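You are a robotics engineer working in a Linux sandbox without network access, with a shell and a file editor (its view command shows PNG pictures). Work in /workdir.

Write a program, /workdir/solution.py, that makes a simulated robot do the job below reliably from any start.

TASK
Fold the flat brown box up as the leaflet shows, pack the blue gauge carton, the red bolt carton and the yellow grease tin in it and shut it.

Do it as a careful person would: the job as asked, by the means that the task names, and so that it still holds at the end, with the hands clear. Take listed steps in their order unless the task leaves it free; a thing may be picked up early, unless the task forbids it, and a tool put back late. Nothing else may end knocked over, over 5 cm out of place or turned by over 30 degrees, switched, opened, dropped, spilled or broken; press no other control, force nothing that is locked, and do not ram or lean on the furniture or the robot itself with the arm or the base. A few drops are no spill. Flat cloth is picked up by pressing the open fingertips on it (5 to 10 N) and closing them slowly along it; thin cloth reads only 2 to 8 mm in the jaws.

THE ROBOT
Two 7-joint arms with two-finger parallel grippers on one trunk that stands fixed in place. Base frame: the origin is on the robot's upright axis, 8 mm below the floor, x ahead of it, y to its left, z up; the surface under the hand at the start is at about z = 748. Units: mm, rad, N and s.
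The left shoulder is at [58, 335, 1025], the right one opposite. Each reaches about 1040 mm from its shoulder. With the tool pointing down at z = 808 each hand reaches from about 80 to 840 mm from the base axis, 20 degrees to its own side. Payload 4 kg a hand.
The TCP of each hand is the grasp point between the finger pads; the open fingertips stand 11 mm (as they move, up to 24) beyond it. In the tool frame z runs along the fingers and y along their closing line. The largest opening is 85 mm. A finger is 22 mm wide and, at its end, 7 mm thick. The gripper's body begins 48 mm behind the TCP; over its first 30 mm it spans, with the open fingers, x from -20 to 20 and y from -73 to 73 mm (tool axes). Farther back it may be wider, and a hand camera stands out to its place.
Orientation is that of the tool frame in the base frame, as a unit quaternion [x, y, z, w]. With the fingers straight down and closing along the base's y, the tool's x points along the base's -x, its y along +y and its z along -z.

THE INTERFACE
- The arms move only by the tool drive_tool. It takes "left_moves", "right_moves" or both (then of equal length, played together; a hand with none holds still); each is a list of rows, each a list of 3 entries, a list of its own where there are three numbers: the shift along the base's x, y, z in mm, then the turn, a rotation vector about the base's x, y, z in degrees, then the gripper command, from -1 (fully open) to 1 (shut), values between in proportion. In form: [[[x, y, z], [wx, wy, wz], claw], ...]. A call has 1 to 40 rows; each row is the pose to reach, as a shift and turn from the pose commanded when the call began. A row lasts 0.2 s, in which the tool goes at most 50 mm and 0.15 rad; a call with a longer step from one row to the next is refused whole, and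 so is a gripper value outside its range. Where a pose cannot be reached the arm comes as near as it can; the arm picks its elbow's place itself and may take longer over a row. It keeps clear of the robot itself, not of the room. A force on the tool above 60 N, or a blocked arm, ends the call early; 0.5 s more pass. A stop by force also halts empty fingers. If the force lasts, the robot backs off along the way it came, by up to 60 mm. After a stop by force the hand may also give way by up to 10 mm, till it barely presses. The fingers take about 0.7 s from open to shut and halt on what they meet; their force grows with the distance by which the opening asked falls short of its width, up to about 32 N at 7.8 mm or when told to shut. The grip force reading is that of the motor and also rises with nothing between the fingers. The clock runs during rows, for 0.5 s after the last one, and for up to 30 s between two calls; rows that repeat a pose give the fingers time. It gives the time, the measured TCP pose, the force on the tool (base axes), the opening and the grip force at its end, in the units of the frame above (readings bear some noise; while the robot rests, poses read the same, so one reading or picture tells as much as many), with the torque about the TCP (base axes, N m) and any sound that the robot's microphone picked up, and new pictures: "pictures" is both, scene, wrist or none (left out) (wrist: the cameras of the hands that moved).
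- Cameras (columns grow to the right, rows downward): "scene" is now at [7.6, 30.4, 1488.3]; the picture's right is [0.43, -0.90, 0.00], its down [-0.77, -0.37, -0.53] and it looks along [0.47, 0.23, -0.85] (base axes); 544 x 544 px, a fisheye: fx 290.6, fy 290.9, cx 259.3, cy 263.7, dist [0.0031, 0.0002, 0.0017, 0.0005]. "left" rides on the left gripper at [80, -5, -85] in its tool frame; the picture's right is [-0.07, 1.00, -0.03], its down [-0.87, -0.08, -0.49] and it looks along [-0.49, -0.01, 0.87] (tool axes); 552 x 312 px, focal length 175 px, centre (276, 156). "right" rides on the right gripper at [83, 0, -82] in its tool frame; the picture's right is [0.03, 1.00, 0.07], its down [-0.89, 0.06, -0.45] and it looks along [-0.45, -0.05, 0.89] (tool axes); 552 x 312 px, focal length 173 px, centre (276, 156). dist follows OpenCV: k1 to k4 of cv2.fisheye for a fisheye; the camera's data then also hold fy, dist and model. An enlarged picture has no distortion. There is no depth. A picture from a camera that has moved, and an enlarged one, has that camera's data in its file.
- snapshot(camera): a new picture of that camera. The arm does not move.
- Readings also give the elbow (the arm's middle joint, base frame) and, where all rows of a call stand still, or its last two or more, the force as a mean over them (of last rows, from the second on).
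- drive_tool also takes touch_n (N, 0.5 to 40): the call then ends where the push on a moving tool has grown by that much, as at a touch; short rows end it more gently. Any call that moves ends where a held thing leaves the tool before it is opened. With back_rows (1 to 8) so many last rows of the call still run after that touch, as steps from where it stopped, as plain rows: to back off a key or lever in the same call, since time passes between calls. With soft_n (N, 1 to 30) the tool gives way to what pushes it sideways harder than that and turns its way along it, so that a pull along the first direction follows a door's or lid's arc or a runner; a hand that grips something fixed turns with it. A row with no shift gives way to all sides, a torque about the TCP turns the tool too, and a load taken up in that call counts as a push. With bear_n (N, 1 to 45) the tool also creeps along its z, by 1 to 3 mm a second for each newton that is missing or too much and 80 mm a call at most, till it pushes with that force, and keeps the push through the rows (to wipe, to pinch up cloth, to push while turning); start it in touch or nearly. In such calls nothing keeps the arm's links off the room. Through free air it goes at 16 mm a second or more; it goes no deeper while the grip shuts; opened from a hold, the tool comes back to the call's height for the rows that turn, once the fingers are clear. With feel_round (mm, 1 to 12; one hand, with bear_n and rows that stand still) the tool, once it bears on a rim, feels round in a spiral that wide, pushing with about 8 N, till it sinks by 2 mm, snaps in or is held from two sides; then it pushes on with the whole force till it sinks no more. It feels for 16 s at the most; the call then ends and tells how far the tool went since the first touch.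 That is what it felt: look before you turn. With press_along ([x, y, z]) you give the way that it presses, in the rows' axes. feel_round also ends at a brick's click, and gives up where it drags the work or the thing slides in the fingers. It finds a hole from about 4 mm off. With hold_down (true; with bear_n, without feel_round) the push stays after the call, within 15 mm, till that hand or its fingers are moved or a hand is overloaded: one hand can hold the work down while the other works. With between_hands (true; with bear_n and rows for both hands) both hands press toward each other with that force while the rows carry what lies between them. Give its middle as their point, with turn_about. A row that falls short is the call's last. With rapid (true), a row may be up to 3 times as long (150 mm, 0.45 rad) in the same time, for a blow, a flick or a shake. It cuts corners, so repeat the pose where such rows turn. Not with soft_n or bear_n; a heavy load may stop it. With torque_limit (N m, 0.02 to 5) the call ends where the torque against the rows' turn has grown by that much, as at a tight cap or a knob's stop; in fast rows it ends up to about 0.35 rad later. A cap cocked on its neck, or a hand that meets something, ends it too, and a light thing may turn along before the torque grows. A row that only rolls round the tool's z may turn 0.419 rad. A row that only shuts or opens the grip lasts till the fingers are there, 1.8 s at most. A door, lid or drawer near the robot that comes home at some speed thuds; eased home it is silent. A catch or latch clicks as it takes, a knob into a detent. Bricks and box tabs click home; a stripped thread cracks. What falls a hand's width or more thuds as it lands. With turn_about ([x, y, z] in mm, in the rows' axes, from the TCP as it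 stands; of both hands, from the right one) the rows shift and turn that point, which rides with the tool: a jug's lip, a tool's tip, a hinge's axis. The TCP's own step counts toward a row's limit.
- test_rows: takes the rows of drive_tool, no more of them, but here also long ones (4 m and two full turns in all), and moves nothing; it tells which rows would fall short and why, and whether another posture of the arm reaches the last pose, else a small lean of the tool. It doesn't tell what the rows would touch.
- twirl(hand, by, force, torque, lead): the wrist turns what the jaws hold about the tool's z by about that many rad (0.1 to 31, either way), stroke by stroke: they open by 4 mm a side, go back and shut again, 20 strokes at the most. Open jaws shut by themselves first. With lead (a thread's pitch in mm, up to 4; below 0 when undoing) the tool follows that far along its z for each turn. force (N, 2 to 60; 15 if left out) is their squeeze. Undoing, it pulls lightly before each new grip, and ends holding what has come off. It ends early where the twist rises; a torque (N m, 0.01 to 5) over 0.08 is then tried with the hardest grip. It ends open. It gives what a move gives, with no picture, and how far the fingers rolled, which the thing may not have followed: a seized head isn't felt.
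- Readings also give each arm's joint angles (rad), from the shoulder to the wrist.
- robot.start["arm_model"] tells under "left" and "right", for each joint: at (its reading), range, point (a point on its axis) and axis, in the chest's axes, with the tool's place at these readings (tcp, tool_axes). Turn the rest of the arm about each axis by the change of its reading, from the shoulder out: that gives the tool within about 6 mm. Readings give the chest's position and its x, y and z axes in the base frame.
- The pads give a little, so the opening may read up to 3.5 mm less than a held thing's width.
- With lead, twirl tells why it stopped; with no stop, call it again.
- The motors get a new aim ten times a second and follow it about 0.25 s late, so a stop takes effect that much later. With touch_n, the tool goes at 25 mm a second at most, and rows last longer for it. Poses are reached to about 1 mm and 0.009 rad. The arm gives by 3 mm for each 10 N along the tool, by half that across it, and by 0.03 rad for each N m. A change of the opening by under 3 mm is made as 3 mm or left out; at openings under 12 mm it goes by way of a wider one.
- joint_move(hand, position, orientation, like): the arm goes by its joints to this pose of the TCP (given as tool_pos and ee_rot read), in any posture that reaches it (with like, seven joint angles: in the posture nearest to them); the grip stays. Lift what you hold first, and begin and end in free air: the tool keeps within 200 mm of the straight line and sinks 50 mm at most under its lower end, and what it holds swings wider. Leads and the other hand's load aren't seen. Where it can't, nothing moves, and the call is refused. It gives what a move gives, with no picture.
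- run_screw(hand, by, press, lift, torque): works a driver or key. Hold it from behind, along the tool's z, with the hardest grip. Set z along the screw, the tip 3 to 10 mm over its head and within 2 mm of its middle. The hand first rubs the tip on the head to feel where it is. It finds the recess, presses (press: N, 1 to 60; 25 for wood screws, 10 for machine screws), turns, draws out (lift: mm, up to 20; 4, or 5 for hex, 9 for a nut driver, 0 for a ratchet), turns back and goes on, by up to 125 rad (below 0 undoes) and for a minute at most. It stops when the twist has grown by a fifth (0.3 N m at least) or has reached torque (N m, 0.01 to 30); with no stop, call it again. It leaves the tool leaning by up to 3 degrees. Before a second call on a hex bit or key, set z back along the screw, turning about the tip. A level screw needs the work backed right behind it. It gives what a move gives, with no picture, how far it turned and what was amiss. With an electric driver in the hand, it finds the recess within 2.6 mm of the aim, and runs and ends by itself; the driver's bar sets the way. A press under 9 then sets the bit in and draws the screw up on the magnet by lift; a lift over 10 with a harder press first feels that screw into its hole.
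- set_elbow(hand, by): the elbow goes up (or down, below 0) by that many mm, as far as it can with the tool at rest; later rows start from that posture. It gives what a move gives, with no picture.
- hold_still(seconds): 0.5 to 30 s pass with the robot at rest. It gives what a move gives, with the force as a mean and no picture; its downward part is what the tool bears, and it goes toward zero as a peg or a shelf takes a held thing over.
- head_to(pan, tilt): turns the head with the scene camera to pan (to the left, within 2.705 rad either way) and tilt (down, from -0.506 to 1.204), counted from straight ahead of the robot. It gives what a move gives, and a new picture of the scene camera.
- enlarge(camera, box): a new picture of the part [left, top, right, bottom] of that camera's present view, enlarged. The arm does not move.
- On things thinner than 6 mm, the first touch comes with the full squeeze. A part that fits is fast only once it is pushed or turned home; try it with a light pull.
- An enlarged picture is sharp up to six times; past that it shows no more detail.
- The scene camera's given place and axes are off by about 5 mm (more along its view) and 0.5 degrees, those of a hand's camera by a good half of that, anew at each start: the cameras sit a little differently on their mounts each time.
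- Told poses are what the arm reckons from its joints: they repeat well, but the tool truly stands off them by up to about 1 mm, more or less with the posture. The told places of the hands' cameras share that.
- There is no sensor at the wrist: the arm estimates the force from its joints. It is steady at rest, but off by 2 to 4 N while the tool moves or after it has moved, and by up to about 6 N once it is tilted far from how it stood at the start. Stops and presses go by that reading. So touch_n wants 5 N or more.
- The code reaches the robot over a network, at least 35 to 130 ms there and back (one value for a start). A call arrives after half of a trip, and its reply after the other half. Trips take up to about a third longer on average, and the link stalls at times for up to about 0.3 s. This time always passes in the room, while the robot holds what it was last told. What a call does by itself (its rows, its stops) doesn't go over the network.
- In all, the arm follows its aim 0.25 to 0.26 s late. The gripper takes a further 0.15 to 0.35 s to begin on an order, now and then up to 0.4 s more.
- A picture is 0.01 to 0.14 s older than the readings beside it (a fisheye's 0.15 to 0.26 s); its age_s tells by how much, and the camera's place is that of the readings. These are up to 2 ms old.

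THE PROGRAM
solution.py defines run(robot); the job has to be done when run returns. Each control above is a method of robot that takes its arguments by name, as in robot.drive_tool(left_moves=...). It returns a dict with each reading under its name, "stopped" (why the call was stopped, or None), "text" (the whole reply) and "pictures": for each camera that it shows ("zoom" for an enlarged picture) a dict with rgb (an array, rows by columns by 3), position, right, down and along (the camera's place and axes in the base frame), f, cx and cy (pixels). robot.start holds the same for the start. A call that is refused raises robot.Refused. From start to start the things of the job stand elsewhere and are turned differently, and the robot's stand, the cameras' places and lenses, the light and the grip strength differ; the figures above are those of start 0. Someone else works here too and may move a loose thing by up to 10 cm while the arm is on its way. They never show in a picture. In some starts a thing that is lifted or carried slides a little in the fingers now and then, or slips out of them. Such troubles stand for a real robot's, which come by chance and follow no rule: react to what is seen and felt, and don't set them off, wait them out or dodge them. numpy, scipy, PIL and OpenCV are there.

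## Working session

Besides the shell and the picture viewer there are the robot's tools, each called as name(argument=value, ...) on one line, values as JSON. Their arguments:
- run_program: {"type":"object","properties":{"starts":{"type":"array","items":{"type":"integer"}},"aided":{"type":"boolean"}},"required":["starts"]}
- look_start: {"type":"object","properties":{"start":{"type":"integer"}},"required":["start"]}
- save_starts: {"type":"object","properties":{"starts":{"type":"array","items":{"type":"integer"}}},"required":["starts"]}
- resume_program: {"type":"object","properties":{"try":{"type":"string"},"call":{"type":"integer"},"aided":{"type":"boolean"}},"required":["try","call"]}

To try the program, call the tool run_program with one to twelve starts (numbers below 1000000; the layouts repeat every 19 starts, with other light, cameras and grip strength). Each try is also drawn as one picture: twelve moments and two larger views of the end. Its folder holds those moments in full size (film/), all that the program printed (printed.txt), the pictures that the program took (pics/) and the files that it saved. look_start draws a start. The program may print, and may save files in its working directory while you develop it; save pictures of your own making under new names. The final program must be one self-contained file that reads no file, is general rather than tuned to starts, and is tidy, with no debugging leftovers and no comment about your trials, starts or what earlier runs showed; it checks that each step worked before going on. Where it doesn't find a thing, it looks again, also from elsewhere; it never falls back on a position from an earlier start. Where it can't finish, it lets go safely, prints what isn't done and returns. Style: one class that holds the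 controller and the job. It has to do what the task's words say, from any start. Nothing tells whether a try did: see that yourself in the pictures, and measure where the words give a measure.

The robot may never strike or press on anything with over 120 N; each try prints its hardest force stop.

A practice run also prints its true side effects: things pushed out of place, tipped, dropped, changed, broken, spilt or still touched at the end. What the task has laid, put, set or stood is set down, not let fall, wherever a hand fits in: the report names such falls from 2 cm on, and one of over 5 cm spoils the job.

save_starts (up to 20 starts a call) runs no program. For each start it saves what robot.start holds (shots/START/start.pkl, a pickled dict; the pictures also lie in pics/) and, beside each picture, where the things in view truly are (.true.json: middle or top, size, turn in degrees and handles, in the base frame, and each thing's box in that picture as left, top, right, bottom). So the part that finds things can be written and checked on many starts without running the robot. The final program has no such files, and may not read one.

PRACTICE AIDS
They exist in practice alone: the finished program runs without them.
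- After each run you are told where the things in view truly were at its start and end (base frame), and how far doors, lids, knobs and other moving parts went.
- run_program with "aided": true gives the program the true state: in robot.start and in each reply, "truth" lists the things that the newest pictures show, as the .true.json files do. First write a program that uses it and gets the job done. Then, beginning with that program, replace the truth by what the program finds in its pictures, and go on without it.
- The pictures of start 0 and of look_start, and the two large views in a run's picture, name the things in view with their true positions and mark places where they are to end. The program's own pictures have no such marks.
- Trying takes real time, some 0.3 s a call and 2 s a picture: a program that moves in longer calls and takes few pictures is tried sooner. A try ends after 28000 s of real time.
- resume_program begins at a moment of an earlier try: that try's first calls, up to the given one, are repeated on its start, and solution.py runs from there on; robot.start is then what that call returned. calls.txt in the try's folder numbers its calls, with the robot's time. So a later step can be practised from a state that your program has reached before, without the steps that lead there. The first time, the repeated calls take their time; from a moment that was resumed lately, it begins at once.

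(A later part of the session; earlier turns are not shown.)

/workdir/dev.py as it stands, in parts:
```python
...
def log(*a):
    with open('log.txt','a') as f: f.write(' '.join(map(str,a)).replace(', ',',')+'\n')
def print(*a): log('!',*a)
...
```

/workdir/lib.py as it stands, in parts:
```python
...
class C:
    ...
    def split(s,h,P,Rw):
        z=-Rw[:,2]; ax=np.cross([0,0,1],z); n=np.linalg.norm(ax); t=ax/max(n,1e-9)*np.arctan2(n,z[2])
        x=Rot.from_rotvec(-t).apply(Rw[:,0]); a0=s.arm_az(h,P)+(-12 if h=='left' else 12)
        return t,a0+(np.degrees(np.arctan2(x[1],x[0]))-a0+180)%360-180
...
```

run_program(starts=[8,10,11,14,15,16,21,22], aided=true)

```text
start 8: the program ran to its end; ended at 1022 s after 431 calls; force stops 0; side effects: none; picture: runs/066_start8/film.png
truly, at the start (base frame, mm): flat brown box middle [612.0, 6.0, 747.0], turned 21.0 degrees; blue gauge carton middle [840.0, -62.0, 756.0], turned -73.0 degrees; flat brown box inside top [611.0, 7.0, 749.0], turned 21.0 degrees; red bolt carton middle [765.0, 169.0, 755.0], turned 171.0 degrees; yellow grease tin middle [817.0, -165.0, 756.0], turned -171.0 degrees; steel knurled nut middle [548.0, -476.0, 884.0], turned -84.0 degrees; flat brown box left front ear middle [549.0, -123.0, 747.0], turned to -0.0 degrees (shut 90.0, open 0.0); lantern handle middle [553.0, -519.0, 893.0], turned -84.0 degrees; flat brown box left lid wing middle [456.0, 147.0, 747.0], turned to 0.0 degrees (shut 90.0, open 0.0); flat brown box inner wall middle [665.0, -133.0, 747.0], turned to 0.0 degrees (shut 90.0, open 0.0); flat brown box left side middle [514.0, -32.0, 747.0], turned to 0.0 degrees (shut 90.0, open 0.0); flat brown box wall top middle [656.0, -108.0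, 747.0], turned to -0.0 degrees (shut 90.0, open 0.0); red tray middle [685.0, -327.0, 760.0], turned -148.0 degrees; flat brown box front wall middle [646.0, -83.0, 747.0], turned to -0.0 degrees (shut 90.0, open 0.0); lantern hood middle [553.0, -519.0, 847.0], turned -84.0 degrees; flat brown box lid flap middle [515.0, 258.0, 747.0], turned to 0.0 degrees (shut 90.0, open 0.0)
truly, at the end (base frame, mm): flat brown box middle [606.0, 31.0, 747.0], turned 2.0 degrees; blue gauge carton middle [571.0, 45.0, 759.0], turned 92.0 degrees; flat brown box inside top [606.0, 33.0, 749.0], turned 2.0 degrees; red bolt carton middle [638.0, 56.0, 758.0], turned -178.0 degrees; yellow grease tin middle [638.0, 6.0, 759.0], turned 118.0 degrees; steel knurled nut middle [548.0, -476.0, 884.0], turned -84.0 degrees; lantern handle middle [553.0, -519.0, 893.0], turned -84.0 degrees; lantern hood middle [553.0, -519.0, 847.0], turned -84.0 degrees; flat brown box lid flap middle [598.0, 238.0, 884.0], turned to 46.5 degrees (shut 90.0, open 0.0); steel knurled nut middle [557.0, -562.0, 884.0], turned -84.0 degrees; flat brown box left lid wing middle [524.0, 177.0, 835.0], turned to 93.0 degrees (shut 90.0, open 0.0); orange lantern middle [530.0, -521.0, 819.0], turned -84.0 degrees; flat brown box lid middle [600.0, 190.0, 820.0], turned to 7.4 degrees (shut 90.0, open 0.0); flat brown box right lid wing middle [676.0, 183.0, 835.0], turned to 93.4 degrees (shut 90.0, open 0.0); red tray middle [685.0, -327.0, 760.0], turned -148.0 degrees; flat brown box left back ear middle [548.0, 100.0, 771.0], turned to 83.6 degrees (shut 90.0, open 0.0)
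truly, parts that move: flat brown box left front ear turns from 90 (shut) to 0 (open) degrees: -0 at the start, -5.4 to 145.3 on the way, 89.9 at the end; flat brown box left lid wing turns from 90 (shut) to 0 (open) degrees: 0 at the start, 0 to 156.3 on the way, 93 at the end; flat brown box inner wall turns from 90 (shut) to 0 (open) degrees: 0 at the start, 0 to 109.7 on the way, 99 at the end; flat brown box left side turns from 90 (shut) to 0 (open) degrees: 0 at the start, 0 to 137.1 on the way, 88.6 at the end; flat brown box wall top turns from 90 (shut) to 0 (open) degrees: -0 at the start, -0 to 97.6 on the way, 80 at the end; flat brown box front wall turns from 90 (shut) to 0 (open) degrees: -0 at the start, -0 to 89.9 on the way, 89.5 at the end; flat brown box lid flap turns from 90 (shut) to 0 (open) degrees: 0 at the start, -5.4 to 95.5 on the way, 46.5 at the end; flat brown box lid turns from 90 (shut) to 0 (open) degrees: -0 at the start, -0 to 12.4 on the way, 7.4 at the end

start 10: the program ran to its end; ended at 908 s after 345 calls; force stops 0; side effects: none; picture: runs/066_start10/film.png
truly, at the start (base frame, mm): flat brown box middle [495.0, -21.0, 732.0], turned 20.0 degrees; blue gauge carton middle [734.0, 43.0, 740.0], turned -145.0 degrees; flat brown box inside top [495.0, -19.0, 734.0], turned 20.0 degrees; red bolt carton middle [710.0, 134.0, 741.0], turned -64.0 degrees; yellow grease tin middle [642.0, 334.0, 740.0], turned 26.0 degrees; flat brown box inner wall middle [545.0, -161.0, 732.0], turned to 0.0 degrees (shut 90.0, open 0.0); flat brown box wall top middle [537.0, -136.0, 732.0], turned to -0.0 degrees (shut 90.0, open 0.0); flat brown box front wall middle [527.0, -111.0, 732.0], turned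 to -0.0 degrees (shut 90.0, open 0.0); steel knurled nut middle [664.0, -397.0, 869.0], turned -55.0 degrees; flat brown box left front ear middle [429.0, -148.0, 732.0], turned to -0.0 degrees (shut 90.0, open 0.0); red tray middle [588.0, -264.0, 746.0], turned -142.0 degrees; flat brown box right lid wing middle [521.0, 188.0, 732.0], turned to 0.0 degrees (shut 90.0, open 0.0); flat brown box lid flap middle [404.0, 234.0, 732.0], turned to 0.0 degrees (shut 90.0, open 0.0); flat brown box lid middle [433.0, 153.0, 732.0], turned to 0.0 degrees (shut 90.0, open 0.0); flat brown box right front ear middle [627.0, -77.0, 732.0], turned to -0.0 degrees (shut 90.0, open 0.0); flat brown box left side middle [396.0, -56.0, 732.0], turned to 0.0 degrees (shut 90.0, open 0.0)
truly, at the end (base frame, mm): flat brown box middle [503.0, 29.0, 732.0], turned 0.0 degrees; flat brown box inside top [503.0, 31.0, 734.0], turned 0.0 degrees; red bolt carton middle [537.0, 55.0, 744.0], turned 0.0 degrees; yellow grease tin middle [534.0, 8.0, 743.0], turned -63.0 degrees; yellow towel middle [413.0, 586.0, 755.0], its own corners [[435.0, 598.0, 733.0], [475.0, 657.0, 748.0], [458.0, 654.0, 789.0], [396.0, 432.0, 739.0]], 23% lying open; lantern handle middle [689.0, -432.0, 878.0], turned -55.0 degrees; red tray middle [588.0, -264.0, 746.0], turned -142.0 degrees; lantern hood middle [689.0, -432.0, 832.0], turned -55.0 degrees; orange lantern middle [670.0, -445.0, 804.0], turned -55.0 degrees; flat brown box left back ear middle [448.0, 98.0, 756.0], turned to 89.4 degrees (shut 90.0, open 0.0); flat brown box back wall middle [503.0, 102.0, 756.0], turned to 87.4 degrees (shut 90.0, open 0.0); flat brown box right back ear middle [559.0, 97.0, 756.0], turned to 89.4 degrees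 (shut 90.0, open 0.0); flat brown box wall top middle [502.0, -40.0, 780.0], turned to 80.0 degrees (shut 90.0, open 0.0); flat brown box left lid wing middle [426.0, 34.0, 762.0], turned to 91.9 degrees (shut 90.0, open 0.0); flat brown box lid middle [503.0, 36.0, 780.0], turned to 91.9 degrees (shut 90.0, open 0.0); flat brown box left side middle [421.0, 30.0, 756.0], turned to 89.1 degrees (shut 90.0, open 0.0)
truly, parts that move: flat brown box inner wall turns from 90 (shut) to 0 (open) degrees: 0 at the start, 0 to 110.1 on the way, 99 at the end; flat brown box wall top turns from 90 (shut) to 0 (open) degrees: -0 at the start, -0 to 98 on the way, 80 at the end; flat brown box front wall turns from 90 (shut) to 0 (open) degrees: -0 at the start, -0 to 92.8 on the way, 89.5 at the end; flat brown box left front ear turns from 90 (shut) to 0 (open) degrees: -0 at the start, -8.6 to 142.7 on the way, 89.6 at the end; flat brown box right lid wing turns from 90 (shut) to 0 (open) degrees: 0 at the start, 0 to 157.9 on the way, 93.2 at the end; flat brown box lid flap turns from 90 (shut) to 0 (open) degrees: 0 at the start, -5.8 to 107.8 on the way, 87.6 at the end; flat brown box lid turns from 90 (shut) to 0 (open) degrees: 0 at the start, 0 to 91.9 on the way, 91.9 at the end; flat brown box right front ear turns from 90 (shut) to 0 (open) degrees: -0 at the start, -6.5 to 140 on the way, 89.6 at the end

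start 11: the program ran to its end; ended at 692 s after 235 calls; force stops 0; side effects: none; picture: runs/066_start11/film.png
truly, at the start (base frame, mm): flat brown box middle [426.0, -10.0, 738.0], turned 38.0 degrees; blue gauge carton middle [577.0, 170.0, 747.0], turned -146.0 degrees; flat brown box inside top [425.0, -9.0, 740.0], turned 38.0 degrees; red bolt carton middle [661.0, 3.0, 747.0], turned -50.0 degrees; yellow grease tin middle [600.0, -130.0, 748.0], turned 173.0 degrees; steel knurled nut middle [520.0, -477.0, 875.0], turned -22.0 degrees; flat brown box right lid wing middle [386.0, 197.0, 738.0], turned to 0.0 degrees (shut 90.0, open 0.0); flat brown box inner wall middle [517.0, -128.0, 738.0], turned to 0.0 degrees (shut 90.0, open 0.0); flat brown box right back ear middle [451.0, 129.0, 738.0], turned to 0.0 degrees (shut 90.0, open 0.0); red tray middle [565.0, -314.0, 753.0], turned -122.0 degrees; flat brown box wall top middle [501.0, -107.0, 738.0], turned to -0.0 degrees (shut 90.0, open 0.0); lantern handle middle [559.0, -493.0, 884.0], turned -22.0 degrees; flat brown box left front ear middle [403.0, -152.0, 738.0], turned to -0.0 degrees (shut 90.0, open 0.0); flat brown box front wall middle [484.0, -86.0, 738.0], turned to -0.0 degrees (shut 90.0, open 0.0); lantern hood middle [559.0, -493.0, 838.0], turned -22.0 degrees; steel knurled nut middle [599.0, -510.0, 875.0], turned -22.0 degrees
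truly, at the end (base frame, mm): flat brown box middle [426.0, -7.0, 782.0], turned 5.0 degrees; blue gauge carton middle [574.0, 184.0, 759.0], turned -134.0 degrees; flat brown box inside top [426.0, -5.0, 782.0], turned 5.0 degrees; red bolt carton middle [661.0, 3.0, 747.0], turned -50.0 degrees; yellow grease tin middle [603.0, -136.0, 748.0], turned 178.0 degrees; steel knurled nut middle [520.0, -477.0, 875.0], turned -22.0 degrees; lantern handle middle [559.0, -493.0, 884.0], turned -22.0 degrees; lantern hood middle [559.0, -493.0, 838.0], turned -22.0 degrees; flat brown box lid flap middle [406.0, 240.0, 754.0], turned to 54.6 degrees (shut 90.0, open 0.0); yellow towel middle [329.0, 522.0, 761.0], its own corners [[352.0, 534.0, 740.0], [395.0, 591.0, 754.0], [378.0, 588.0, 796.0], [305.0, 369.0, 745.0]], 23% lying open; orange lantern middle [551.0, -515.0, 810.0], turned -22.0 degrees; red tray middle [565.0, -314.0, 753.0], turned -122.0 degrees; flat brown box lid middle [412.0, 163.0, 739.0], turned to -0.0 degrees (shut 90.0, open 0.0); flat brown box right lid wing middle [506.0, 173.0, 739.0], turned to 0.1 degrees (shut 90.0, open 0.0); flat brown box left lid wing middle [318.0, 158.0, 739.0], turned to 0.2 degrees (shut 90.0, open 0.0); flat brown box left front ear middle [377.0, -51.0, 843.0], turned to 89.8 degrees (shut 90.0, open 0.0)
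truly, parts that move: flat brown box right lid wing turns from 90 (shut) to 0 (open) degrees: 0 at the start, 0 to 0.3 on the way, 0.1 at the end; flat brown box inner wall turns from 90 (shut) to 0 (open) degrees: 0 at the start, 0 to 107 on the way, 97.3 at the end; flat brown box right back ear turns from 90 (shut) to 0 (open) degrees: 0 at the start, -8.2 to 140.5 on the way, 84 at the end; flat brown box wall top turns from 90 (shut) to 0 (open) degrees: -0 at the start, -0 to 97.7 on the way, 81.8 at the end; flat brown box left front ear turns from 90 (shut) to 0 (open) degrees: -0 at the start, -10 to 142.2 on the way, 89.8 at the end; flat brown box front wall turns from 90 (shut) to 0 (open) degrees: -0 at the start, -0 to 89.8 on the way, 89.4 at the end; flat brown box lid flap turns from 90 (shut) to 0 (open) degrees: 0 at the start, -2.3 to 110.7 on the way, 54.6 at the end; flat brown box back wall turns from 90 (shut) to 0 (open) degrees: -0 at the start, -0.8 to 90.6 on the way, 37.3 at the end

start 14: the program ran to its end; ended at 895 s after 348 calls; force stops 0; side effects: none; picture: runs/066_start14/film.png
truly, at the start (base frame, mm): flat brown box middle [543.0, 37.0, 739.0], turned 10.0 degrees; blue gauge carton middle [806.0, 73.0, 747.0], turned -6.0 degrees; flat brown box inside top [542.0, 39.0, 741.0], turned 10.0 degrees; red bolt carton middle [583.0, -221.0, 746.0], turned 129.0 degrees; yellow grease tin middle [819.0, 156.0, 748.0], turned 174.0 degrees; red tray middle [501.0, -351.0, 753.0], turned -146.0 degrees; flat brown box inner wall middle [569.0, -109.0, 739.0], turned to 0.0 degrees (shut 90.0, open 0.0); flat brown box left front ear middle [457.0, -77.0, 739.0], turned to -0.0 degrees (shut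 90.0, open 0.0); flat brown box wall top middle [564.0, -83.0, 739.0], turned to 0.0 degrees (shut 90.0, open 0.0); flat brown box front wall middle [560.0, -56.0, 739.0], turned to -0.0 degrees (shut 90.0, open 0.0); flat brown box lid flap middle [495.0, 304.0, 739.0], turned to 0.0 degrees (shut 90.0, open 0.0); flat brown box lid middle [510.0, 220.0, 739.0], turned to 0.0 degrees (shut 90.0, open 0.0); flat brown box left lid wing middle [416.0, 206.0, 739.0], turned to 0.0 degrees (shut 90.0, open 0.0); flat brown box right lid wing middle [603.0, 239.0, 739.0], turned to 0.0 degrees (shut 90.0, open 0.0); flat brown box back wall middle [526.0, 131.0, 739.0], turned to 0.0 degrees (shut 90.0, open 0.0); flat brown box left back ear middle [423.0, 112.0, 739.0], turned to 0.0 degrees (shut 90.0, open 0.0)
truly, at the end (base frame, mm): flat brown box middle [551.0, 12.0, 739.0], turned -4.0 degrees; flat brown box inside top [551.0, 13.0, 741.0], turned -4.0 degrees; yellow grease tin middle [581.0, -16.0, 751.0], turned 95.0 degrees; steel knurled nut middle [502.0, -565.0, 875.0], turned -52.0 degrees; red tray middle [501.0, -351.0, 753.0], turned -146.0 degrees; lantern handle middle [529.0, -599.0, 885.0], turned -52.0 degrees; lantern hood middle [529.0, -599.0, 839.0], turned -52.0 degrees; steel knurled nut middle [556.0, -632.0, 875.0], turned -52.0 degrees; yellow towel middle [613.0, 499.0, 762.0], its own corners [[638.0, 503.0, 740.0], [696.0, 545.0, 755.0], [679.0, 548.0, 796.0], [545.0, 360.0, 746.0]], 23% lying open; orange lantern middle [511.0, -613.0, 811.0], turned -52.0 degrees; flat brown box back wall middle [557.0, 84.0, 763.0], turned to 87.3 degrees (shut 90.0, open 0.0); flat brown box left front ear middle [493.0, -52.0, 763.0], turned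 to 89.6 degrees (shut 90.0, open 0.0); flat brown box wall top middle [546.0, -57.0, 787.0], turned to 83.5 degrees (shut 90.0, open 0.0); flat brown box front wall middle [545.0, -60.0, 763.0], turned to 89.4 degrees (shut 90.0, open 0.0); flat brown box inner wall middle [546.0, -53.0, 764.0], turned to 95.6 degrees (shut 90.0, open 0.0); flat brown box lid flap middle [546.0, -48.0, 767.0], turned to 86.8 degrees (shut 90.0, open 0.0)
truly, parts that move: flat brown box inner wall turns from 90 (shut) to 0 (open) degrees: 0 at the start, 0 to 109.3 on the way, 95.6 at the end; flat brown box left front ear turns from 90 (shut) to 0 (open) degrees: -0 at the start, -7.7 to 144.3 on the way, 89.6 at the end; flat brown box wall top turns from 90 (shut) to 0 (open) degrees: 0 at the start, 0 to 98.1 on the way, 83.5 at the end; flat brown box front wall turns from 90 (shut) to 0 (open) degrees: -0 at the start, -0 to 90.6 on the way, 89.4 at the end; flat brown box lid flap turns from 90 (shut) to 0 (open) degrees: 0 at the start, -1.2 to 100.6 on the way, 86.8 at the end; flat brown box lid turns from 90 (shut) to 0 (open) degrees: 0 at the start, -0.3 to 92.7 on the way, 92.7 at the end; flat brown box left lid wing turns from 90 (shut) to 0 (open) degrees: 0 at the start, 0 to 154.7 on the way, 91.9 at the end; flat brown box right lid wing turns from 90 (shut) to 0 (open) degrees: 0 at the start, 0 to 156 on the way, 92.6 at the end

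start 15: the program ran to its end; ended at 904 s after 359 calls; force stops 0; side effects: none; picture: runs/066_start15/film.png
truly, at the start (base frame, mm): flat brown box middle [424.0, 11.0, 745.0], turned -22.0 degrees; blue gauge carton middle [640.0, 225.0, 754.0], turned -51.0 degrees; flat brown box inside top [424.0, 13.0, 746.0], turned -22.0 degrees; red bolt carton middle [628.0, -128.0, 753.0], turned -57.0 degrees; yellow grease tin middle [690.0, 77.0, 754.0], turned -76.0 degrees; flat brown box right front ear middle [485.0, -119.0, 745.0], turned to -0.0 degrees (shut 90.0, open 0.0); flat brown box right side middle [521.0, -28.0, 745.0], turned to -0.0 degrees (shut 90.0, open 0.0); red tray middle [556.0, -280.0, 757.0], turned -71.0 degrees; flat brown box lid flap middle [524.0, 262.0, 745.0], turned to 0.0 degrees (shut 90.0, open 0.0); flat brown box left lid wing middle [406.0, 221.0, 745.0], turned to 0.0 degrees (shut 90.0, open 0.0); flat brown box lid middle [493.0, 183.0, 745.0], turned to -0.0 degrees (shut 90.0, open 0.0); flat brown box wall top middle [378.0, -102.0, 745.0], turned to -0.0 degrees (shut 90.0, open 0.0); flat brown box front wall middle [388.0, -78.0, 745.0], turned to -0.0 degrees (shut 90.0, open 0.0); flat brown box inner wall middle [368.0, -127.0, 745.0], turned to 0.0 degrees (shut 90.0, open 0.0); steel knurled nut middle [512.0, -434.0, 881.0], turned -9.0 degrees; lantern handle middle [555.0, -440.0, 890.0], turned -9.0 degrees
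truly, at the end (base frame, mm): flat brown box middle [449.0, -3.0, 745.0], turned -1.0 degrees; flat brown box inside top [449.0, -1.0, 746.0], turned -1.0 degrees; yellow grease tin middle [480.0, -27.0, 757.0], turned -136.0 degrees; steel knurled nut middle [512.0, -434.0, 881.0], turned -9.0 degrees; lantern handle middle [555.0, -440.0, 890.0], turned -9.0 degrees; lantern hood middle [555.0, -440.0, 845.0], turned -9.0 degrees; orange lantern middle [551.0, -463.0, 817.0], turned -9.0 degrees; yellow towel middle [326.0, 554.0, 768.0], its own corners [[348.0, 567.0, 746.0], [386.0, 628.0, 760.0], [369.0, 624.0, 802.0], [314.0, 399.0, 752.0]], 23% lying open; red tray middle [556.0, -280.0, 757.0], turned -71.0 degrees; flat brown box wall top middle [447.0, -71.0, 792.0], turned to 80.2 degrees (shut 90.0, open 0.0); flat brown box front wall middle [447.0, -75.0, 768.0], turned to 89.5 degrees (shut 90.0, open 0.0); corroded battery middle [563.0, -639.0, 796.0], turned -28.0 degrees; flat brown box back wall middle [450.0, 70.0, 768.0], turned to 87.4 degrees (shut 90.0, open 0.0); flat brown box inner wall middle [447.0, -67.0, 770.0], turned to 98.8 degrees (shut 90.0, open 0.0); flat brown box lid flap middle [447.0, -63.0, 772.0], turned to 86.5 degrees (shut 90.0, open 0.0); flat brown box right back ear middle [505.0, 65.0, 769.0], turned to 89.6 degrees (shut 90.0, open 0.0)
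truly, parts that move: flat brown box right front ear turns from 90 (shut) to 0 (open) degrees: -0 at the start, -9.6 to 140.9 on the way, 89.6 at the end; flat brown box right side turns from 90 (shut) to 0 (open) degrees: -0 at the start, -0 to 139.1 on the way, 89.2 at the end; flat brown box lid flap turns from 90 (shut) to 0 (open) degrees: 0 at the start, -1 to 114.1 on the way, 86.5 at the end; flat brown box left lid wing turns from 90 (shut) to 0 (open) degrees: 0 at the start, 0 to 158.7 on the way, 92.6 at the end; flat brown box lid turns from 90 (shut) to 0 (open) degrees: -0 at the start, -0 to 93.1 on the way, 93.1 at the end; flat brown box wall top turns from 90 (shut) to 0 (open) degrees: -0 at the start, -0 to 97.5 on the way, 80.2 at the end; flat brown box front wall turns from 90 (shut) to 0 (open) degrees: -0 at the start, -0 to 90.3 on the way, 89.5 at the end; flat brown box inner wall turns from 90 (shut) to 0 (open) degrees: 0 at the start, 0 to 109.2 on the way, 98.8 at the end

start 16: the program ran to its end; ended at 864 s after 337 calls; force stops 0; side effects: none; picture: runs/066_start16/film.png
truly, at the start (base frame, mm): flat brown box middle [551.0, 86.0, 751.0], turned -7.0 degrees; blue gauge carton middle [756.0, -86.0, 759.0], turned 86.0 degrees; flat brown box inside top [551.0, 88.0, 752.0], turned -7.0 degrees; red bolt carton middle [720.0, 2.0, 759.0], turned -129.0 degrees; yellow grease tin middle [618.0, -154.0, 758.0], turned 0.0 degrees; flat brown box back wall middle [563.0, 181.0, 751.0], turned to 0.0 degrees (shut 90.0, open 0.0); flat brown box left back ear middle [458.0, 193.0, 751.0], turned to 0.0 degrees (shut 90.0, open 0.0); flat brown box left side middle [447.0, 99.0, 751.0], turned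 to -0.0 degrees (shut 90.0, open 0.0); flat brown box lid middle [573.0, 270.0, 751.0], turned to 0.0 degrees (shut 90.0, open 0.0); flat brown box left lid wing middle [479.0, 284.0, 751.0], turned to 0.0 degrees (shut 90.0, open 0.0); flat brown box right back ear middle [667.0, 168.0, 751.0], turned to 0.0 degrees (shut 90.0, open 0.0); flat brown box right side middle [656.0, 74.0, 751.0], turned to -0.0 degrees (shut 90.0, open 0.0); flat brown box front wall middle [540.0, -8.0, 751.0], turned to -0.0 degrees (shut 90.0, open 0.0); flat brown box left front ear middle [435.0, 2.0, 751.0], turned to -0.0 degrees (shut 90.0, open 0.0); flat brown box right lid wing middle [668.0, 262.0, 751.0], turned to 0.0 degrees (shut 90.0, open 0.0); flat brown box wall top middle [537.0, -35.0, 751.0], turned to 0.0 degrees (shut 90.0, open 0.0)
truly, at the end (base frame, mm): flat brown box middle [496.0, 44.0, 751.0], turned -7.0 degrees; blue gauge carton middle [466.0, 62.0, 762.0], turned -98.0 degrees; flat brown box inside top [496.0, 46.0, 752.0], turned -7.0 degrees; red bolt carton middle [533.0, 64.0, 762.0], turned 173.0 degrees; yellow grease tin middle [526.0, 16.0, 761.0], turned -111.0 degrees; steel knurled nut middle [525.0, -524.0, 887.0], turned -78.0 degrees; lantern handle middle [534.0, -566.0, 896.0], turned -78.0 degrees; red tray middle [534.0, -345.0, 765.0], turned -90.0 degrees; lantern hood middle [534.0, -566.0, 851.0], turned -78.0 degrees; yellow towel middle [492.0, 521.0, 774.0], its own corners [[515.0, 530.0, 752.0], [563.0, 583.0, 766.0], [546.0, 582.0, 808.0], [452.0, 371.0, 758.0]], 23% lying open; steel knurled nut middle [543.0, -608.0, 887.0], turned -78.0 degrees; orange lantern middle [511.0, -571.0, 823.0], turned -78.0 degrees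; flat brown box left back ear middle [449.0, 118.0, 774.0], turned to 89.4 degrees (shut 90.0, open 0.0); flat brown box back wall middle [504.0, 116.0, 774.0], turned to 87.4 degrees (shut 90.0, open 0.0); flat brown box right back ear middle [559.0, 106.0, 774.0], turned to 89.4 degrees (shut 90.0, open 0.0); flat brown box left lid wing middle [421.0, 57.0, 779.0], turned to 94.1 degrees (shut 90.0, open 0.0)
truly, parts that move: flat brown box back wall turns from 90 (shut) to 0 (open) degrees: 0 at the start, -0.6 to 90.6 on the way, 87.4 at the end; flat brown box left back ear turns from 90 (shut) to 0 (open) degrees: 0 at the start, -9.7 to 142.5 on the way, 89.4 at the end; flat brown box left side turns from 90 (shut) to 0 (open) degrees: -0 at the start, -0 to 139.2 on the way, 89.2 at the end; flat brown box lid turns from 90 (shut) to 0 (open) degrees: 0 at the start, -0.7 to 93.1 on the way, 93.1 at the end; flat brown box left lid wing turns from 90 (shut) to 0 (open) degrees: 0 at the start, 0 to 157.8 on the way, 94.1 at the end; flat brown box right back ear turns from 90 (shut) to 0 (open) degrees: 0 at the start, -8.7 to 141.9 on the way, 89.4 at the end; flat brown box right side turns from 90 (shut) to 0 (open) degrees: -0 at the start, -0 to 138.7 on the way, 89.2 at the end; flat brown box front wall turns from 90 (shut) to 0 (open) degrees: -0 at the start, -0 to 90.5 on the way, 89.4 at the end

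start 21: the program ran to its end; ended at 992 s after 394 calls; force stops 0; side effects: none; picture: runs/066_start21/film.png
truly, at the start (base frame, mm): flat brown box middle [495.0, -83.0, 743.0], turned 42.0 degrees; blue gauge carton middle [740.0, -162.0, 752.0], turned -89.0 degrees; flat brown box inside top [494.0, -82.0, 745.0], turned 42.0 degrees; red bolt carton middle [712.0, -39.0, 752.0], turned -128.0 degrees; yellow grease tin middle [652.0, 188.0, 752.0], turned -13.0 degrees; flat brown box left front ear middle [482.0, -226.0, 743.0], turned to -0.0 degrees (shut 90.0, open 0.0); flat brown box right lid wing middle [440.0, 120.0, 743.0], turned to 0.0 degrees (shut 90.0, open 0.0); flat brown box right back ear middle [510.0, 57.0, 743.0], turned to 0.0 degrees (shut 90.0, open 0.0); flat brown box inner wall middle [594.0, -194.0, 743.0], turned to 0.0 degrees (shut 90.0, open 0.0); flat brown box wall top middle [577.0, -174.0, 743.0], turned to -0.0 degrees (shut 90.0, open 0.0); flat brown box front wall middle [559.0, -154.0, 743.0], turned to -0.0 degrees (shut 90.0, open 0.0); flat brown box right side middle [574.0, -13.0, 743.0], turned to -0.0 degrees (shut 90.0, open 0.0); flat brown box lid middle [372.0, 55.0, 743.0], turned to -0.0 degrees (shut 90.0, open 0.0); red tray middle [722.0, -327.0, 757.0], turned -77.0 degrees; flat brown box back wall middle [432.0, -12.0, 743.0], turned to -0.0 degrees (shut 90.0, open 0.0); flat brown box left side middle [417.0, -154.0, 743.0], turned to 0.0 degrees (shut 90.0, open 0.0)
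truly, at the end (base frame, mm): flat brown box middle [505.0, -23.0, 743.0], turned 8.0 degrees; blue gauge carton middle [472.0, -12.0, 755.0], turned 98.0 degrees; flat brown box inside top [505.0, -21.0, 745.0], turned 8.0 degrees; red bolt carton middle [537.0, 7.0, 755.0], turned -172.0 degrees; yellow grease tin middle [541.0, -42.0, 755.0], turned -80.0 degrees; yellow towel middle [357.0, 471.0, 766.0], its own corners [[378.0, 485.0, 744.0], [412.0, 548.0, 759.0], [395.0, 543.0, 800.0], [355.0, 315.0, 750.0]], 23% lying open; flat brown box wall top middle [515.0, -91.0, 791.0], turned to 81.9 degrees (shut 90.0, open 0.0); flat brown box front wall middle [516.0, -94.0, 767.0], turned to 89.4 degrees (shut 90.0, open 0.0); flat brown box inner wall middle [515.0, -87.0, 768.0], turned to 97.2 degrees (shut 90.0, open 0.0); flat brown box lid flap middle [514.0, -82.0, 769.0], turned to 86.1 degrees (shut 90.0, open 0.0); flat brown box back wall middle [495.0, 49.0, 767.0], turned to 87.4 degrees (shut 90.0, open 0.0); flat brown box left back ear middle [441.0, 37.0, 767.0], turned to 89.4 degrees (shut 90.0, open 0.0); flat brown box left side middle [425.0, -35.0, 767.0], turned to 89.3 degrees (shut 90.0, open 0.0); red tray middle [722.0, -327.0, 757.0], turned -77.0 degrees; flat brown box left lid wing middle [430.0, -29.0, 771.0], turned to 94.3 degrees (shut 90.0, open 0.0); lantern hood middle [713.0, -590.0, 843.0], turned -122.0 degrees
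truly, parts that move: flat brown box left front ear turns from 90 (shut) to 0 (open) degrees: -0 at the start, -9.4 to 141.4 on the way, 89.6 at the end; flat brown box right lid wing turns from 90 (shut) to 0 (open) degrees: 0 at the start, 0 to 160.4 on the way, 95.7 at the end; flat brown box right back ear turns from 90 (shut) to 0 (open) degrees: 0 at the start, -6.4 to 142.1 on the way, 89.4 at the end; flat brown box inner wall turns from 90 (shut) to 0 (open) degrees: 0 at the start, 0 to 109.3 on the way, 97.2 at the end; flat brown box wall top turns from 90 (shut) to 0 (open) degrees: -0 at the start, -0 to 97.6 on the way, 81.9 at the end; flat brown box front wall turns from 90 (shut) to 0 (open) degrees: -0 at the start, -0 to 90.5 on the way, 89.4 at the end; flat brown box right side turns from 90 (shut) to 0 (open) degrees: -0 at the start, -0 to 137.6 on the way, 89.3 at the end; flat brown box lid turns from 90 (shut) to 0 (open) degrees: -0 at the start, -0.7 to 93.6 on the way, 93.6 at the end

start 22: the program ran to its end; ended at 927 s after 358 calls; force stops 0; side effects: none; picture: runs/066_start22/film.png
truly, at the start (base frame, mm): flat brown box middle [504.0, 65.0, 735.0], turned 28.0 degrees; blue gauge carton middle [746.0, 10.0, 744.0], turned -27.0 degrees; flat brown box inside top [503.0, 66.0, 737.0], turned 28.0 degrees; red bolt carton middle [697.0, 110.0, 743.0], turned 8.0 degrees; yellow grease tin middle [788.0, 279.0, 744.0], turned -175.0 degrees; flat brown box left front ear middle [457.0, -70.0, 735.0], turned to -0.0 degrees (shut 90.0, open 0.0); flat brown box left side middle [411.0, 16.0, 735.0], turned to 0.0 degrees (shut 90.0, open 0.0); flat brown box lid flap middle [378.0, 304.0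, 735.0], turned to 0.0 degrees (shut 90.0, open 0.0); flat brown box wall top middle [561.0, -43.0, 735.0], turned to 0.0 degrees (shut 90.0, open 0.0); flat brown box front wall middle [548.0, -19.0, 735.0], turned to -0.0 degrees (shut 90.0, open 0.0); flat brown box inner wall middle [573.0, -67.0, 735.0], turned to 0.0 degrees (shut 90.0, open 0.0); flat brown box right lid wing middle [500.0, 276.0, 735.0], turned to 0.0 degrees (shut 90.0, open 0.0); flat brown box lid middle [418.0, 229.0, 735.0], turned to 0.0 degrees (shut 90.0, open 0.0); yellow towel middle [387.0, 508.0, 758.0], its own corners [[408.0, 522.0, 736.0], [446.0, 582.0, 751.0], [430.0, 578.0, 792.0], [375.0, 354.0, 742.0]], 23% lying open; flat brown box left lid wing middle [332.0, 187.0, 735.0], turned to 0.0 degrees (shut 90.0, open 0.0); flat brown box right back ear middle [553.0, 198.0, 735.0], turned to 0.0 degrees (shut 90.0, open 0.0)
truly, at the end (base frame, mm): flat brown box middle [486.0, -3.0, 735.0], turned -2.0 degrees; flat brown box inside top [486.0, -1.0, 737.0], turned -2.0 degrees; yellow grease tin middle [516.0, -31.0, 747.0], turned 93.0 degrees; yellow towel middle [387.0, 508.0, 758.0], its own corners [[408.0, 522.0, 736.0], [446.0, 582.0, 751.0], [430.0, 578.0, 792.0], [375.0, 354.0, 742.0]], 23% lying open; flat brown box wall top middle [484.0, -72.0, 783.0], turned to 80.2 degrees (shut 90.0, open 0.0); red tray middle [685.0, -330.0, 748.0], turned -128.0 degrees; flat brown box front wall middle [483.0, -75.0, 759.0], turned to 89.5 degrees (shut 90.0, open 0.0); flat brown box inner wall middle [484.0, -68.0, 760.0], turned to 98.8 degrees (shut 90.0, open 0.0); flat brown box lid flap middle [484.0, -63.0, 765.0], turned to 87.5 degrees (shut 90.0, open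 0.0); flat brown box back wall middle [489.0, 69.0, 759.0], turned to 87.3 degrees (shut 90.0, open 0.0); lantern hood middle [731.0, -548.0, 835.0], turned -106.0 degrees; orange lantern middle [709.0, -542.0, 807.0], turned -106.0 degrees; flat brown box lid middle [486.0, 4.0, 783.0], turned to 92.0 degrees (shut 90.0, open 0.0); flat brown box left lid wing middle [410.0, 4.0, 765.0], turned to 92.2 degrees (shut 90.0, open 0.0); flat brown box left side middle [404.0, 0.0, 759.0], turned to 89.1 degrees (shut 90.0, open 0.0)
truly, parts that move: flat brown box left front ear turns from 90 (shut) to 0 (open) degrees: -0 at the start, -11.3 to 143.3 on the way, 89.6 at the end; flat brown box left side turns from 90 (shut) to 0 (open) degrees: 0 at the start, 0 to 139.9 on the way, 89.1 at the end; flat brown box lid flap turns from 90 (shut) to 0 (open) degrees: 0 at the start, -1.5 to 114.2 on the way, 87.5 at the end; flat brown box wall top turns from 90 (shut) to 0 (open) degrees: 0 at the start, 0 to 97.6 on the way, 80.2 at the end; flat brown box front wall turns from 90 (shut) to 0 (open) degrees: -0 at the start, -0 to 90 on the way, 89.5 at the end; flat brown box inner wall turns from 90 (shut) to 0 (open) degrees: 0 at the start, 0 to 109.5 on the way, 98.8 at the end; flat brown box right lid wing turns from 90 (shut) to 0 (open) degrees: 0 at the start, 0 to 160.2 on the way, 94.5 at the end; flat brown box lid turns from 90 (shut) to 0 (open) degrees: 0 at the start, 0 to 92 on the way, 92 at the end
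```

```bash
cd /workdir && for d in runs/066_*; do echo "== $d"; grep "^!" $d/log.txt | grep -v "held thing left\|heard: click,click" | cut -c1-200 | awk '!s[substr($0,12,60)]++' | head -12; done
```

```text
== runs/066_start10
! The box is folded,packed and shut.
== runs/066_start11
! fold the far wing: not yet done
! Gave up: could not fold the far wing. Not done: fold the lid's flap and wings,pack the articles,shut the lid.
== runs/066_start14
! The box is folded,packed and shut.
== runs/066_start15
! fold the near back ear in: the ear catches
! fold the near front ear in: the ear catches
! The box is folded,packed and shut.
== runs/066_start16
! The box is folded,packed and shut.
== runs/066_start21
! slide the blank into place: the side is not between the fingers
! The box is folded,packed and shut.
== runs/066_start22
! fold the near front ear in: the ear catches
! The box is folded,packed and shut.
== runs/066_start8
! TXT 101 fly right hand out of reach,approached as far as the arm can: row 15 (row 15: joint 4 at its end (1 is at the shoulder); short by 7.0 mm and 0.0 rad)
! fold the near front ear in: the ear catches
! pack the yellow grease tin: the yellow grease tin is not where it was
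! pack the yellow grease tin: it slipped out of the fingers
! Gave up: not in the box: yellow grease tin. Not done: pack the articles,shut the lid.
```

```bash
cd /workdir && sed -n '/grip yellow/,$p' runs/066_start8/log.txt | grep -v "fit \|jaws\|fly" | cut -c1-130 | head -44; echo; grep -B3 "ear catches" runs/066_start{15,22,8}/log.txt | grep STOP | cut -c1-170; echo;  grep "goal\|calib" runs/066_start11/log.txt; sed -n '/^# raise_back/,$p' runs/066_start11/log.txt | grep -v "fit \|jaws\|fly" | cut -c1-150 | sed -n '18,44p'
```

```text
* grip yellow grease tin ('right',[6.0,15.0,17.0,37.1])
  342 pick_up r [197.8,-200.2,49.0] F [2,-2,2] [0,0,-2] w 85.2    
* 343 yellow None
! pack the yellow grease tin: the yellow grease tin is not where it was
* 345 track [-1.0,-1.8,0.1] -0.0
* 346 yellow None
* 347 yellow None
* 348 yellow [-6.6,0.5] [-6.0,-6.9] 
* grip yellow grease tin ('right',[6.5,330.0,17.0,37.1])
  350 pick_up r [198.6,-199.9,49.4] F [2,1,1] [0,0,-2] w 85.2    
* 351 yellow None
! pack the yellow grease tin: the yellow grease tin is not where it was
* 353 track [-0.8,-1.8,0.1] 0.1
* 354 yellow None
* 355 yellow None
* 356 yellow [-6.6,0.4] [-5.7,-6.9] 
* grip yellow grease tin ('right',[6.5,60.0,17.0,37.1])
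  358 pick_up r [198.2,-200.8,49.1] F [1,0,2] [0,1,-1] w 85.2    
* 359 yellow None
! pack the yellow grease tin: the yellow grease tin is not where it was
* 363 track [-1.0,-2.0,0.1] -0.0
* 364 yellow None
* 365 yellow None
* 366 yellow [-6.6,0.5] [-6.0,-6.9] 
* grip yellow grease tin ('right',[7.0,15.0,17.0,37.1])
  368 pick_up r [198.6,-200.4,49.2] F [0,-1,1] [1,1,-1] w 85.2    
* 369 yellow None
! pack the yellow grease tin: the yellow grease tin is not where it was
* 371 track [-0.8,-1.8,0.1] 0.1
* 372 yellow None
* 373 yellow None
* 374 yellow [-6.6,0.4] [-5.7,-6.9] 
* grip yellow grease tin ('right',[7.5,330.0,17.0,37.1])
  376 pick_up r [198.7,-201.5,49.5] F [1,-1,0] [0,1,0] w 85.2    
* 377 yellow [1.2,-1.8] [-5.4,-7.3] 
  378 pick_up r [205.5,-204.0,33.3] F [0,-1,1] [0,1,0] w 52.5    
  379 pick_up r [205.7,-203.8,7.2] F [1,-1,0] [0,1,0] w 52.5    
  382 pack_article r [206.2,-204.6,30.7] F [-1,0,-2] [0,1,0] w 43.2 17.2   
! pack the yellow grease tin: it slipped out of the fingers
* 385 track [-1.0,-2.0,0.1] -0.0
* 386 yellow None
* 387 yellow None
* 388 yellow [-6.1,0.9] [-5.3,-6.7] 
* grip yellow grease tin ('right',[7.4,60.0,17.0,37.3])


* goal [420.0,-24.0,743.5,4.0] from [430.8,-14.5,743.5,38.1]
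* 14 calib [-0.1,-0.1,-0.6] -0.2
* 51 calib [0.3,0.3,-0.6] 0.1
  177 push_over l [-0.3,248.4,22.1] F [-3,2,0] [-5,-7,34] w 25.6  Lid=3 Fl=46  
  178 pinch l [-0.7,252.4,17.1] F [1,-10,-1] [-4,-6,34] w 3.1  Fl=54 box=[428,-30,738],5,0  
  179 raise_back l [2.1,39.4,188.3] F [5,5,-16] [-2,1,37] w 2.7  LBe=90 RBe=90 B=91 Fl=-2 box=[428,-24,742],5,3  
  181 raise_back l [-1.8,195.4,148.8] F [0,-15,-19] [-4,3,33] w 3.1  LBe=86 RBe=86 B=49 Fl=9 box=[427,-22,741],5,2  
  182 release_hold r [0.0,10.0,20.2] F [0,-2,-2] [-3,0,-2] w 0.0  LBe=85 RBe=85 Lid=0 Fl=11 box=[427,-20,746],4,5  
  183 raise_back r [-0.2,-60.4,161.0] F [-1,-2,-2] [-3,1,-1] w 0.0  B=44  
  184 raise_back l [0.1,259.0,16.1] F [-2,0,1] [0,-1,-1] w 2.7  F=90 B=37 Lid=1 Fl=56 box=[424,-11,780],4,35  
# fold_lid_parts call 184 t 512.8
  186 hold r [-0.7,150.1,12.8] F [1,-1,0] [-2,0,1] w 0.0    
  187 bear_down r [-0.3,151.1,4.3] F [-8,-11,36] [1,1,-6] w 0.0  Lid=4 box=[425,-8,782],5,37  
  188 fold_lid_parts l [-0.0,259.5,16.5] F [-3,0,-2] [-7,-10,34] w 19.9  Lid=0  
  189 push_over l [0.4,268.4,10.0] F [-1,3,1] [-7,-10,34] w 40.3  Fl=31  
  190 push_over l [-0.3,229.0,33.8] F [-2,2,-2] [-7,-10,34] w 39.9  Fl=111  
  191 crease l [-0.0,275.8,81.7] F [0,-2,0] [-7,-10,34] w 39.9  Fl=55  
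* 193 track at [420.0,-26.5,736.9,2.8]
  195 pry l [82.7,204.4,22.6] F [0,0,0] [-7,-10,34] w 85.3    
  196 pry l [90.0,203.8,17.2] F [5,3,20] [-6,-10,34] w 86.1    
  197 pry l [93.2,203.1,17.1] F [-2,0,3] [-7,-11,34] w 86.1   STOP 
  198 pry l [93.6,203.2,17.4] F [-1,0,2] [-6,-10,33] w 86.1   STOP 
  199 pry l [57.7,206.1,23.4] F [1,0,0] [-6,-10,34] w 85.3    
  200 pry l [83.3,204.3,17.9] F [-8,0,12] [-6,-10,33] w 85.7    
  201 pry l [84.1,206.3,8.5] F [-4,2,10] [-7,-11,35] w 85.3    
  202 pry l [84.1,205.8,8.7] F [-2,1,4] [-7,-11,36] w 85.3   STOP 
  203 pry l [83.4,205.7,8.8] F [-1,0,1] [-7,-11,35] w 85.3   STOP 
  204 pry l [53.7,205.3,34.5] F [1,-2,2] [-7,-11,36] w 85.3    
  205 pry l [82.5,205.3,18.7] F [0,0,-1] [-7,-11,35] w 85.3  box=[426,-8,782],5,37  
  206 push_over l [80.5,205.2,6.3] F [1,1,0] [-7,-11,35] w 70.3    
```

```bash
cd /workdir && grep -n "^  38[0-3] " runs/066_start8/log.txt | cut -c1-150; grep "TXT 38" runs/066_start8/log.txt; sed -n '/^\* 388/,$p' runs/066_start8/log.txt | grep -v "fit \|fly\|None\|track" | cut -c1-110 | tail -14; python3 - <<'EOF'
import glob,cv2,numpy as np
a=sorted(glob.glob('runs/066_start8/pics/*_right.png')); b=sorted(glob.glob('runs/066_start11/pics/*_zoom.png'))
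print(a[-9:],len(b))
r=lambda p,s:cv2.resize(cv2.imread(p),s,interpolation=cv2.INTER_AREA)
top=np.hstack([r(a[-4],(552,312)),r(a[-1],(552,312))]); bot=np.hstack([r(b[0],(368,368)),r(b[6],(368,368)),r(b[-5],(368,368))])
cv2.imwrite('v.png',np.vstack([top,bot]))
EOF
```

```text
483:  380 jaws 41.69 43.2 2.7
484:  381 jaws 38.49 43.2 17.5
485:  382 pack_article r [206.2,-204.6,30.7] F [-1,0,-2] [0,1,0] w 43.2 17.2   
487:  383 fly r [135.9,-132.0,63.9] F [1,-2,1] [1,1,0] w 36.5   STOP [33,69,34,32,-17,77,-71]
! TXT 380 set_jaws stopped in row 6 (right hand): the held thing left the tool; the commanded pose is now the measured one
! TXT 383 fly stopped in row 6 (right hand): the held thing left the tool; the commanded pose is now the measured one
* 417 yellow [0.5,-1.2] [-6.5,-7.1] 
  418 pick_up r [182.6,-167.5,34.2] F [1,0,2] [1,1,-2] w 53.2    
  419 pick_up r [182.5,-167.5,8.5] F [1,-1,0] [1,1,-2] w 53.2    
  420 jaws 41.87 43.2 1.4
! TXT 421 set_jaws stopped in row 6 (right hand): the held thing left the tool; the commanded pose is now the 
  421 jaws 41.57 43.2 4.3
  422 jaws 38.37 43.2 16.6
  423 pack_article r [182.7,-167.5,31.7] F [1,-1,-1] [1,1,-2] w 43.2 17.1   
  425 set_down r [31.8,-25.8,17.2] F [0,-2,0] [1,1,-1] w 43.2 17.8   
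  426 set_down r [32.2,-25.4,9.3] F [0,-1,4] [1,1,-1] w 43.2 16.8   
  427 jaws 49.7 49.5 0.1
  428 set_down r [31.8,-25.1,64.4] F [1,-1,-1] [1,1,-1] w 49.5    
! Gave up: not in the box: yellow grease tin. Not done: pack the articles,shut the lid.
# end 431 1021.8 Ls=89 LFe=90 F=90 T=80 I=99 Lw=93 Fl=46 box=[606,31,747],2,0 Lid=7 Rw=93 Rs=89 RFe=90 LBe=84 
['runs/066_start8/pics/392_right.png', 'runs/066_start8/pics/400_right.png', 'runs/066_start8/pics/409_right.png', 'runs/066_start8/pics/419_right.png', 'runs/066_start8/pics/427_right.png', 'runs/066_start8/pics/442_right.png', 'runs/066_start8/pics/450_right.png', 'runs/066_start8/pics/459_right.png', 'runs/066_start8/pics/468_right.png'] 26
```

View /workdir/v.png

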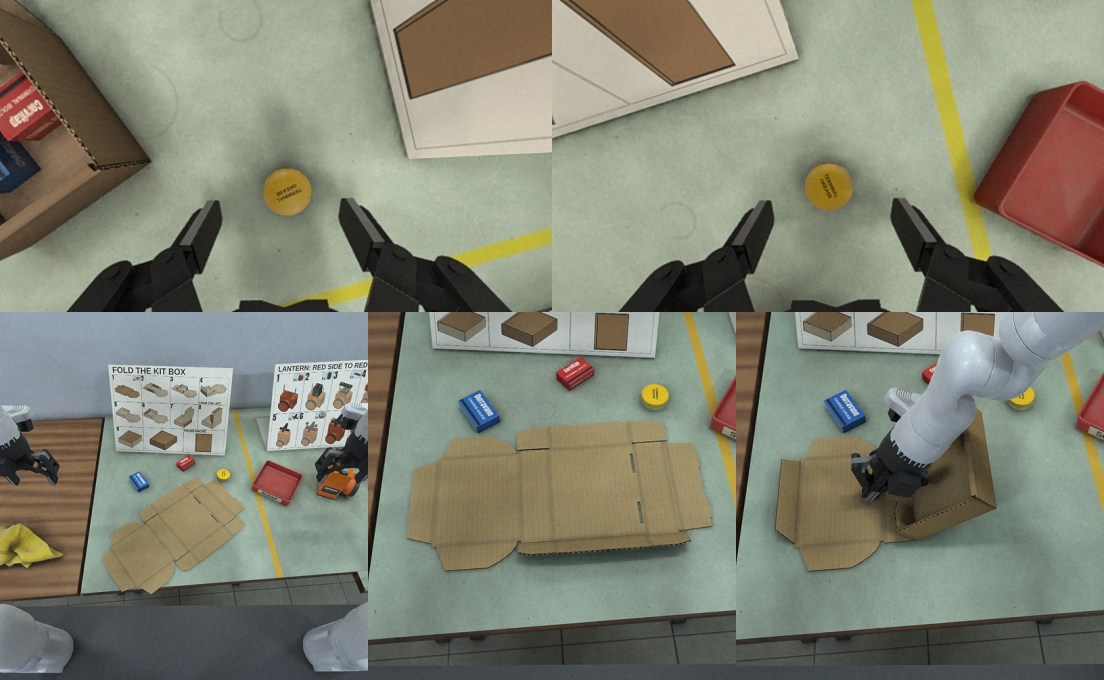

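```bash
cd /workdir && cat t4.py | head -50; cat vt.py | head -40; python3 - <<'EOF'
import glob,re,numpy as np
S={}
for f in glob.glob('runs/0[56][0-9]_*/log.txt'):
    if int(f[5:8])<59: continue
    L=open(f).read().split('\n')
    for i,l in enumerate(L):
        m=re.match(r'\* \d+ (blue|red|yellow) \[(.*?)\] \[(.*?)\]',l)
        if m: S.setdefault((m[1],'hand' if 'pick_up' in L[i-1] else 'survey'),[]).append(eval(m[2])+eval(m[3]))
for k in sorted(S):
    a=np.array(S[k]); print(k,len(a),'pos max',np.hypot(a[:,0],a[:,1]).max().round(1),'len',a[:,2].min(),a[:,2].mean().round(1),a[:,2].max(),'wid',a[:,3].min(),a[:,3].mean().round(1),a[:,3].max())
EOF
grep -h -B6 "ear catches" runs/066_start{15,22,8}/log.txt | grep sweep | cut -c1-170
```

```text
from vt import *
import pickle
def st(run,step):
    b=mk(); b.__dict__.update(pickle.loads(bytes.fromhex(open(f'runs/{run}/state_{step}.txt').read()))); return b
def vw(b,p):
    c=load(p); R,s=b.scene_error; d={k:R@c[k] for k in('position','right','down','along')}
    return b.study({**c,**d,'position':d['position']+s})
if __name__=='__main__':
    b=st('046_start13','fold_lid_parts'); b.pose=np.array([534.2,14.0,741.9,-13.0]); b.folds['far wing']=93
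    v=vw(b,'runs/046_start13/pics/257_zoom.png')
    print([int(b.agreement(v,{**b.folds,'near wing':a})) for a in range(0,113,8)])
    b.folds['near wing']=94; im=[draw(b,v)]
    b.pose=b.fit_pose(v,b.pose)[0]; print(b.pose); im.append(draw(b,v))
    print([int(b.agreement(v,{**b.folds,'near wing':a})) for a in range(0,113,8)], b.fit_fold(v,'near wing'))
    Image.fromarray(np.hstack(im)).save('pics/s.png')
import time
from lay import *
src=''.join(open(f).read() for f in sorted(glob.glob('src/p*.py')))
exec(src)
def mk(pose=None,folds={},lying='floor'):
    b=BoxPacker.__new__(BoxPacker); b.pose=np.append(WORK_AREA,0.) if pose is None else np.array(pose,float); b.mirror=1; b.lying=lying
    b.folds={**dict.fromkeys(PANELS,0.),**folds}; return b
def draw(b,v,k=1):
    im=cv2.resize(v['rgb'],None,fx=k,fy=k)
    for p in b.project(v,b.to_base(b.edge_pieces(v,b.folds,PANELS).mean(1))): im[np.clip(int((p[1]+.5)*k),0,im.shape[0]-1),np.clip(int((p[0]+.5)*k),0,im.shape[1]-1)]=(0,255,255)
    return im
('blue', 'hand') 19 pos max 2.4 len -3.7 -2.8 -1.2 wid -3.3 -1.4 -0.2
('blue', 'survey') 51 pos max 10.7 len -9.9 -2.4 -0.8 wid -7.4 -3.4 -0.3
('red', 'hand') 17 pos max 3.1 len -4.4 -3.1 -1.4 wid -3.9 -1.3 -0.2
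('red', 'survey') 70 pos max 7.9 len -12.8 -4.2 -0.4 wid -8.4 -3.8 -0.7
('yellow', 'hand') 15 pos max 2.6 len -6.5 -3.8 -2.3 wid -7.3 -4.6 -3.2
('yellow', 'survey') 89 pos max 11.8 len -6.7 -4.1 -0.7 wid -9.6 -5.5 -2.3
  90 sweep l [-47.6,87.1,11.3] F [-1,1,-1] [-2,-4,34] w 0.0  Ls=85 LBe=84  
  114 sweep r [-51.8,-97.3,10.9] F [0,0,-1] [-4,5,36] w 0.0  Ls=88 LFe=68  
  111 sweep r [-51.2,-97.7,10.5] F [1,2,-2] [-5,4,34] w 0.0  Ls=88 LFe=68  
  110 sweep r [-48.8,-88.1,10.6] F [0,0,1] [-5,1,33] w 0.0  Ls=85 LFe=83  
```

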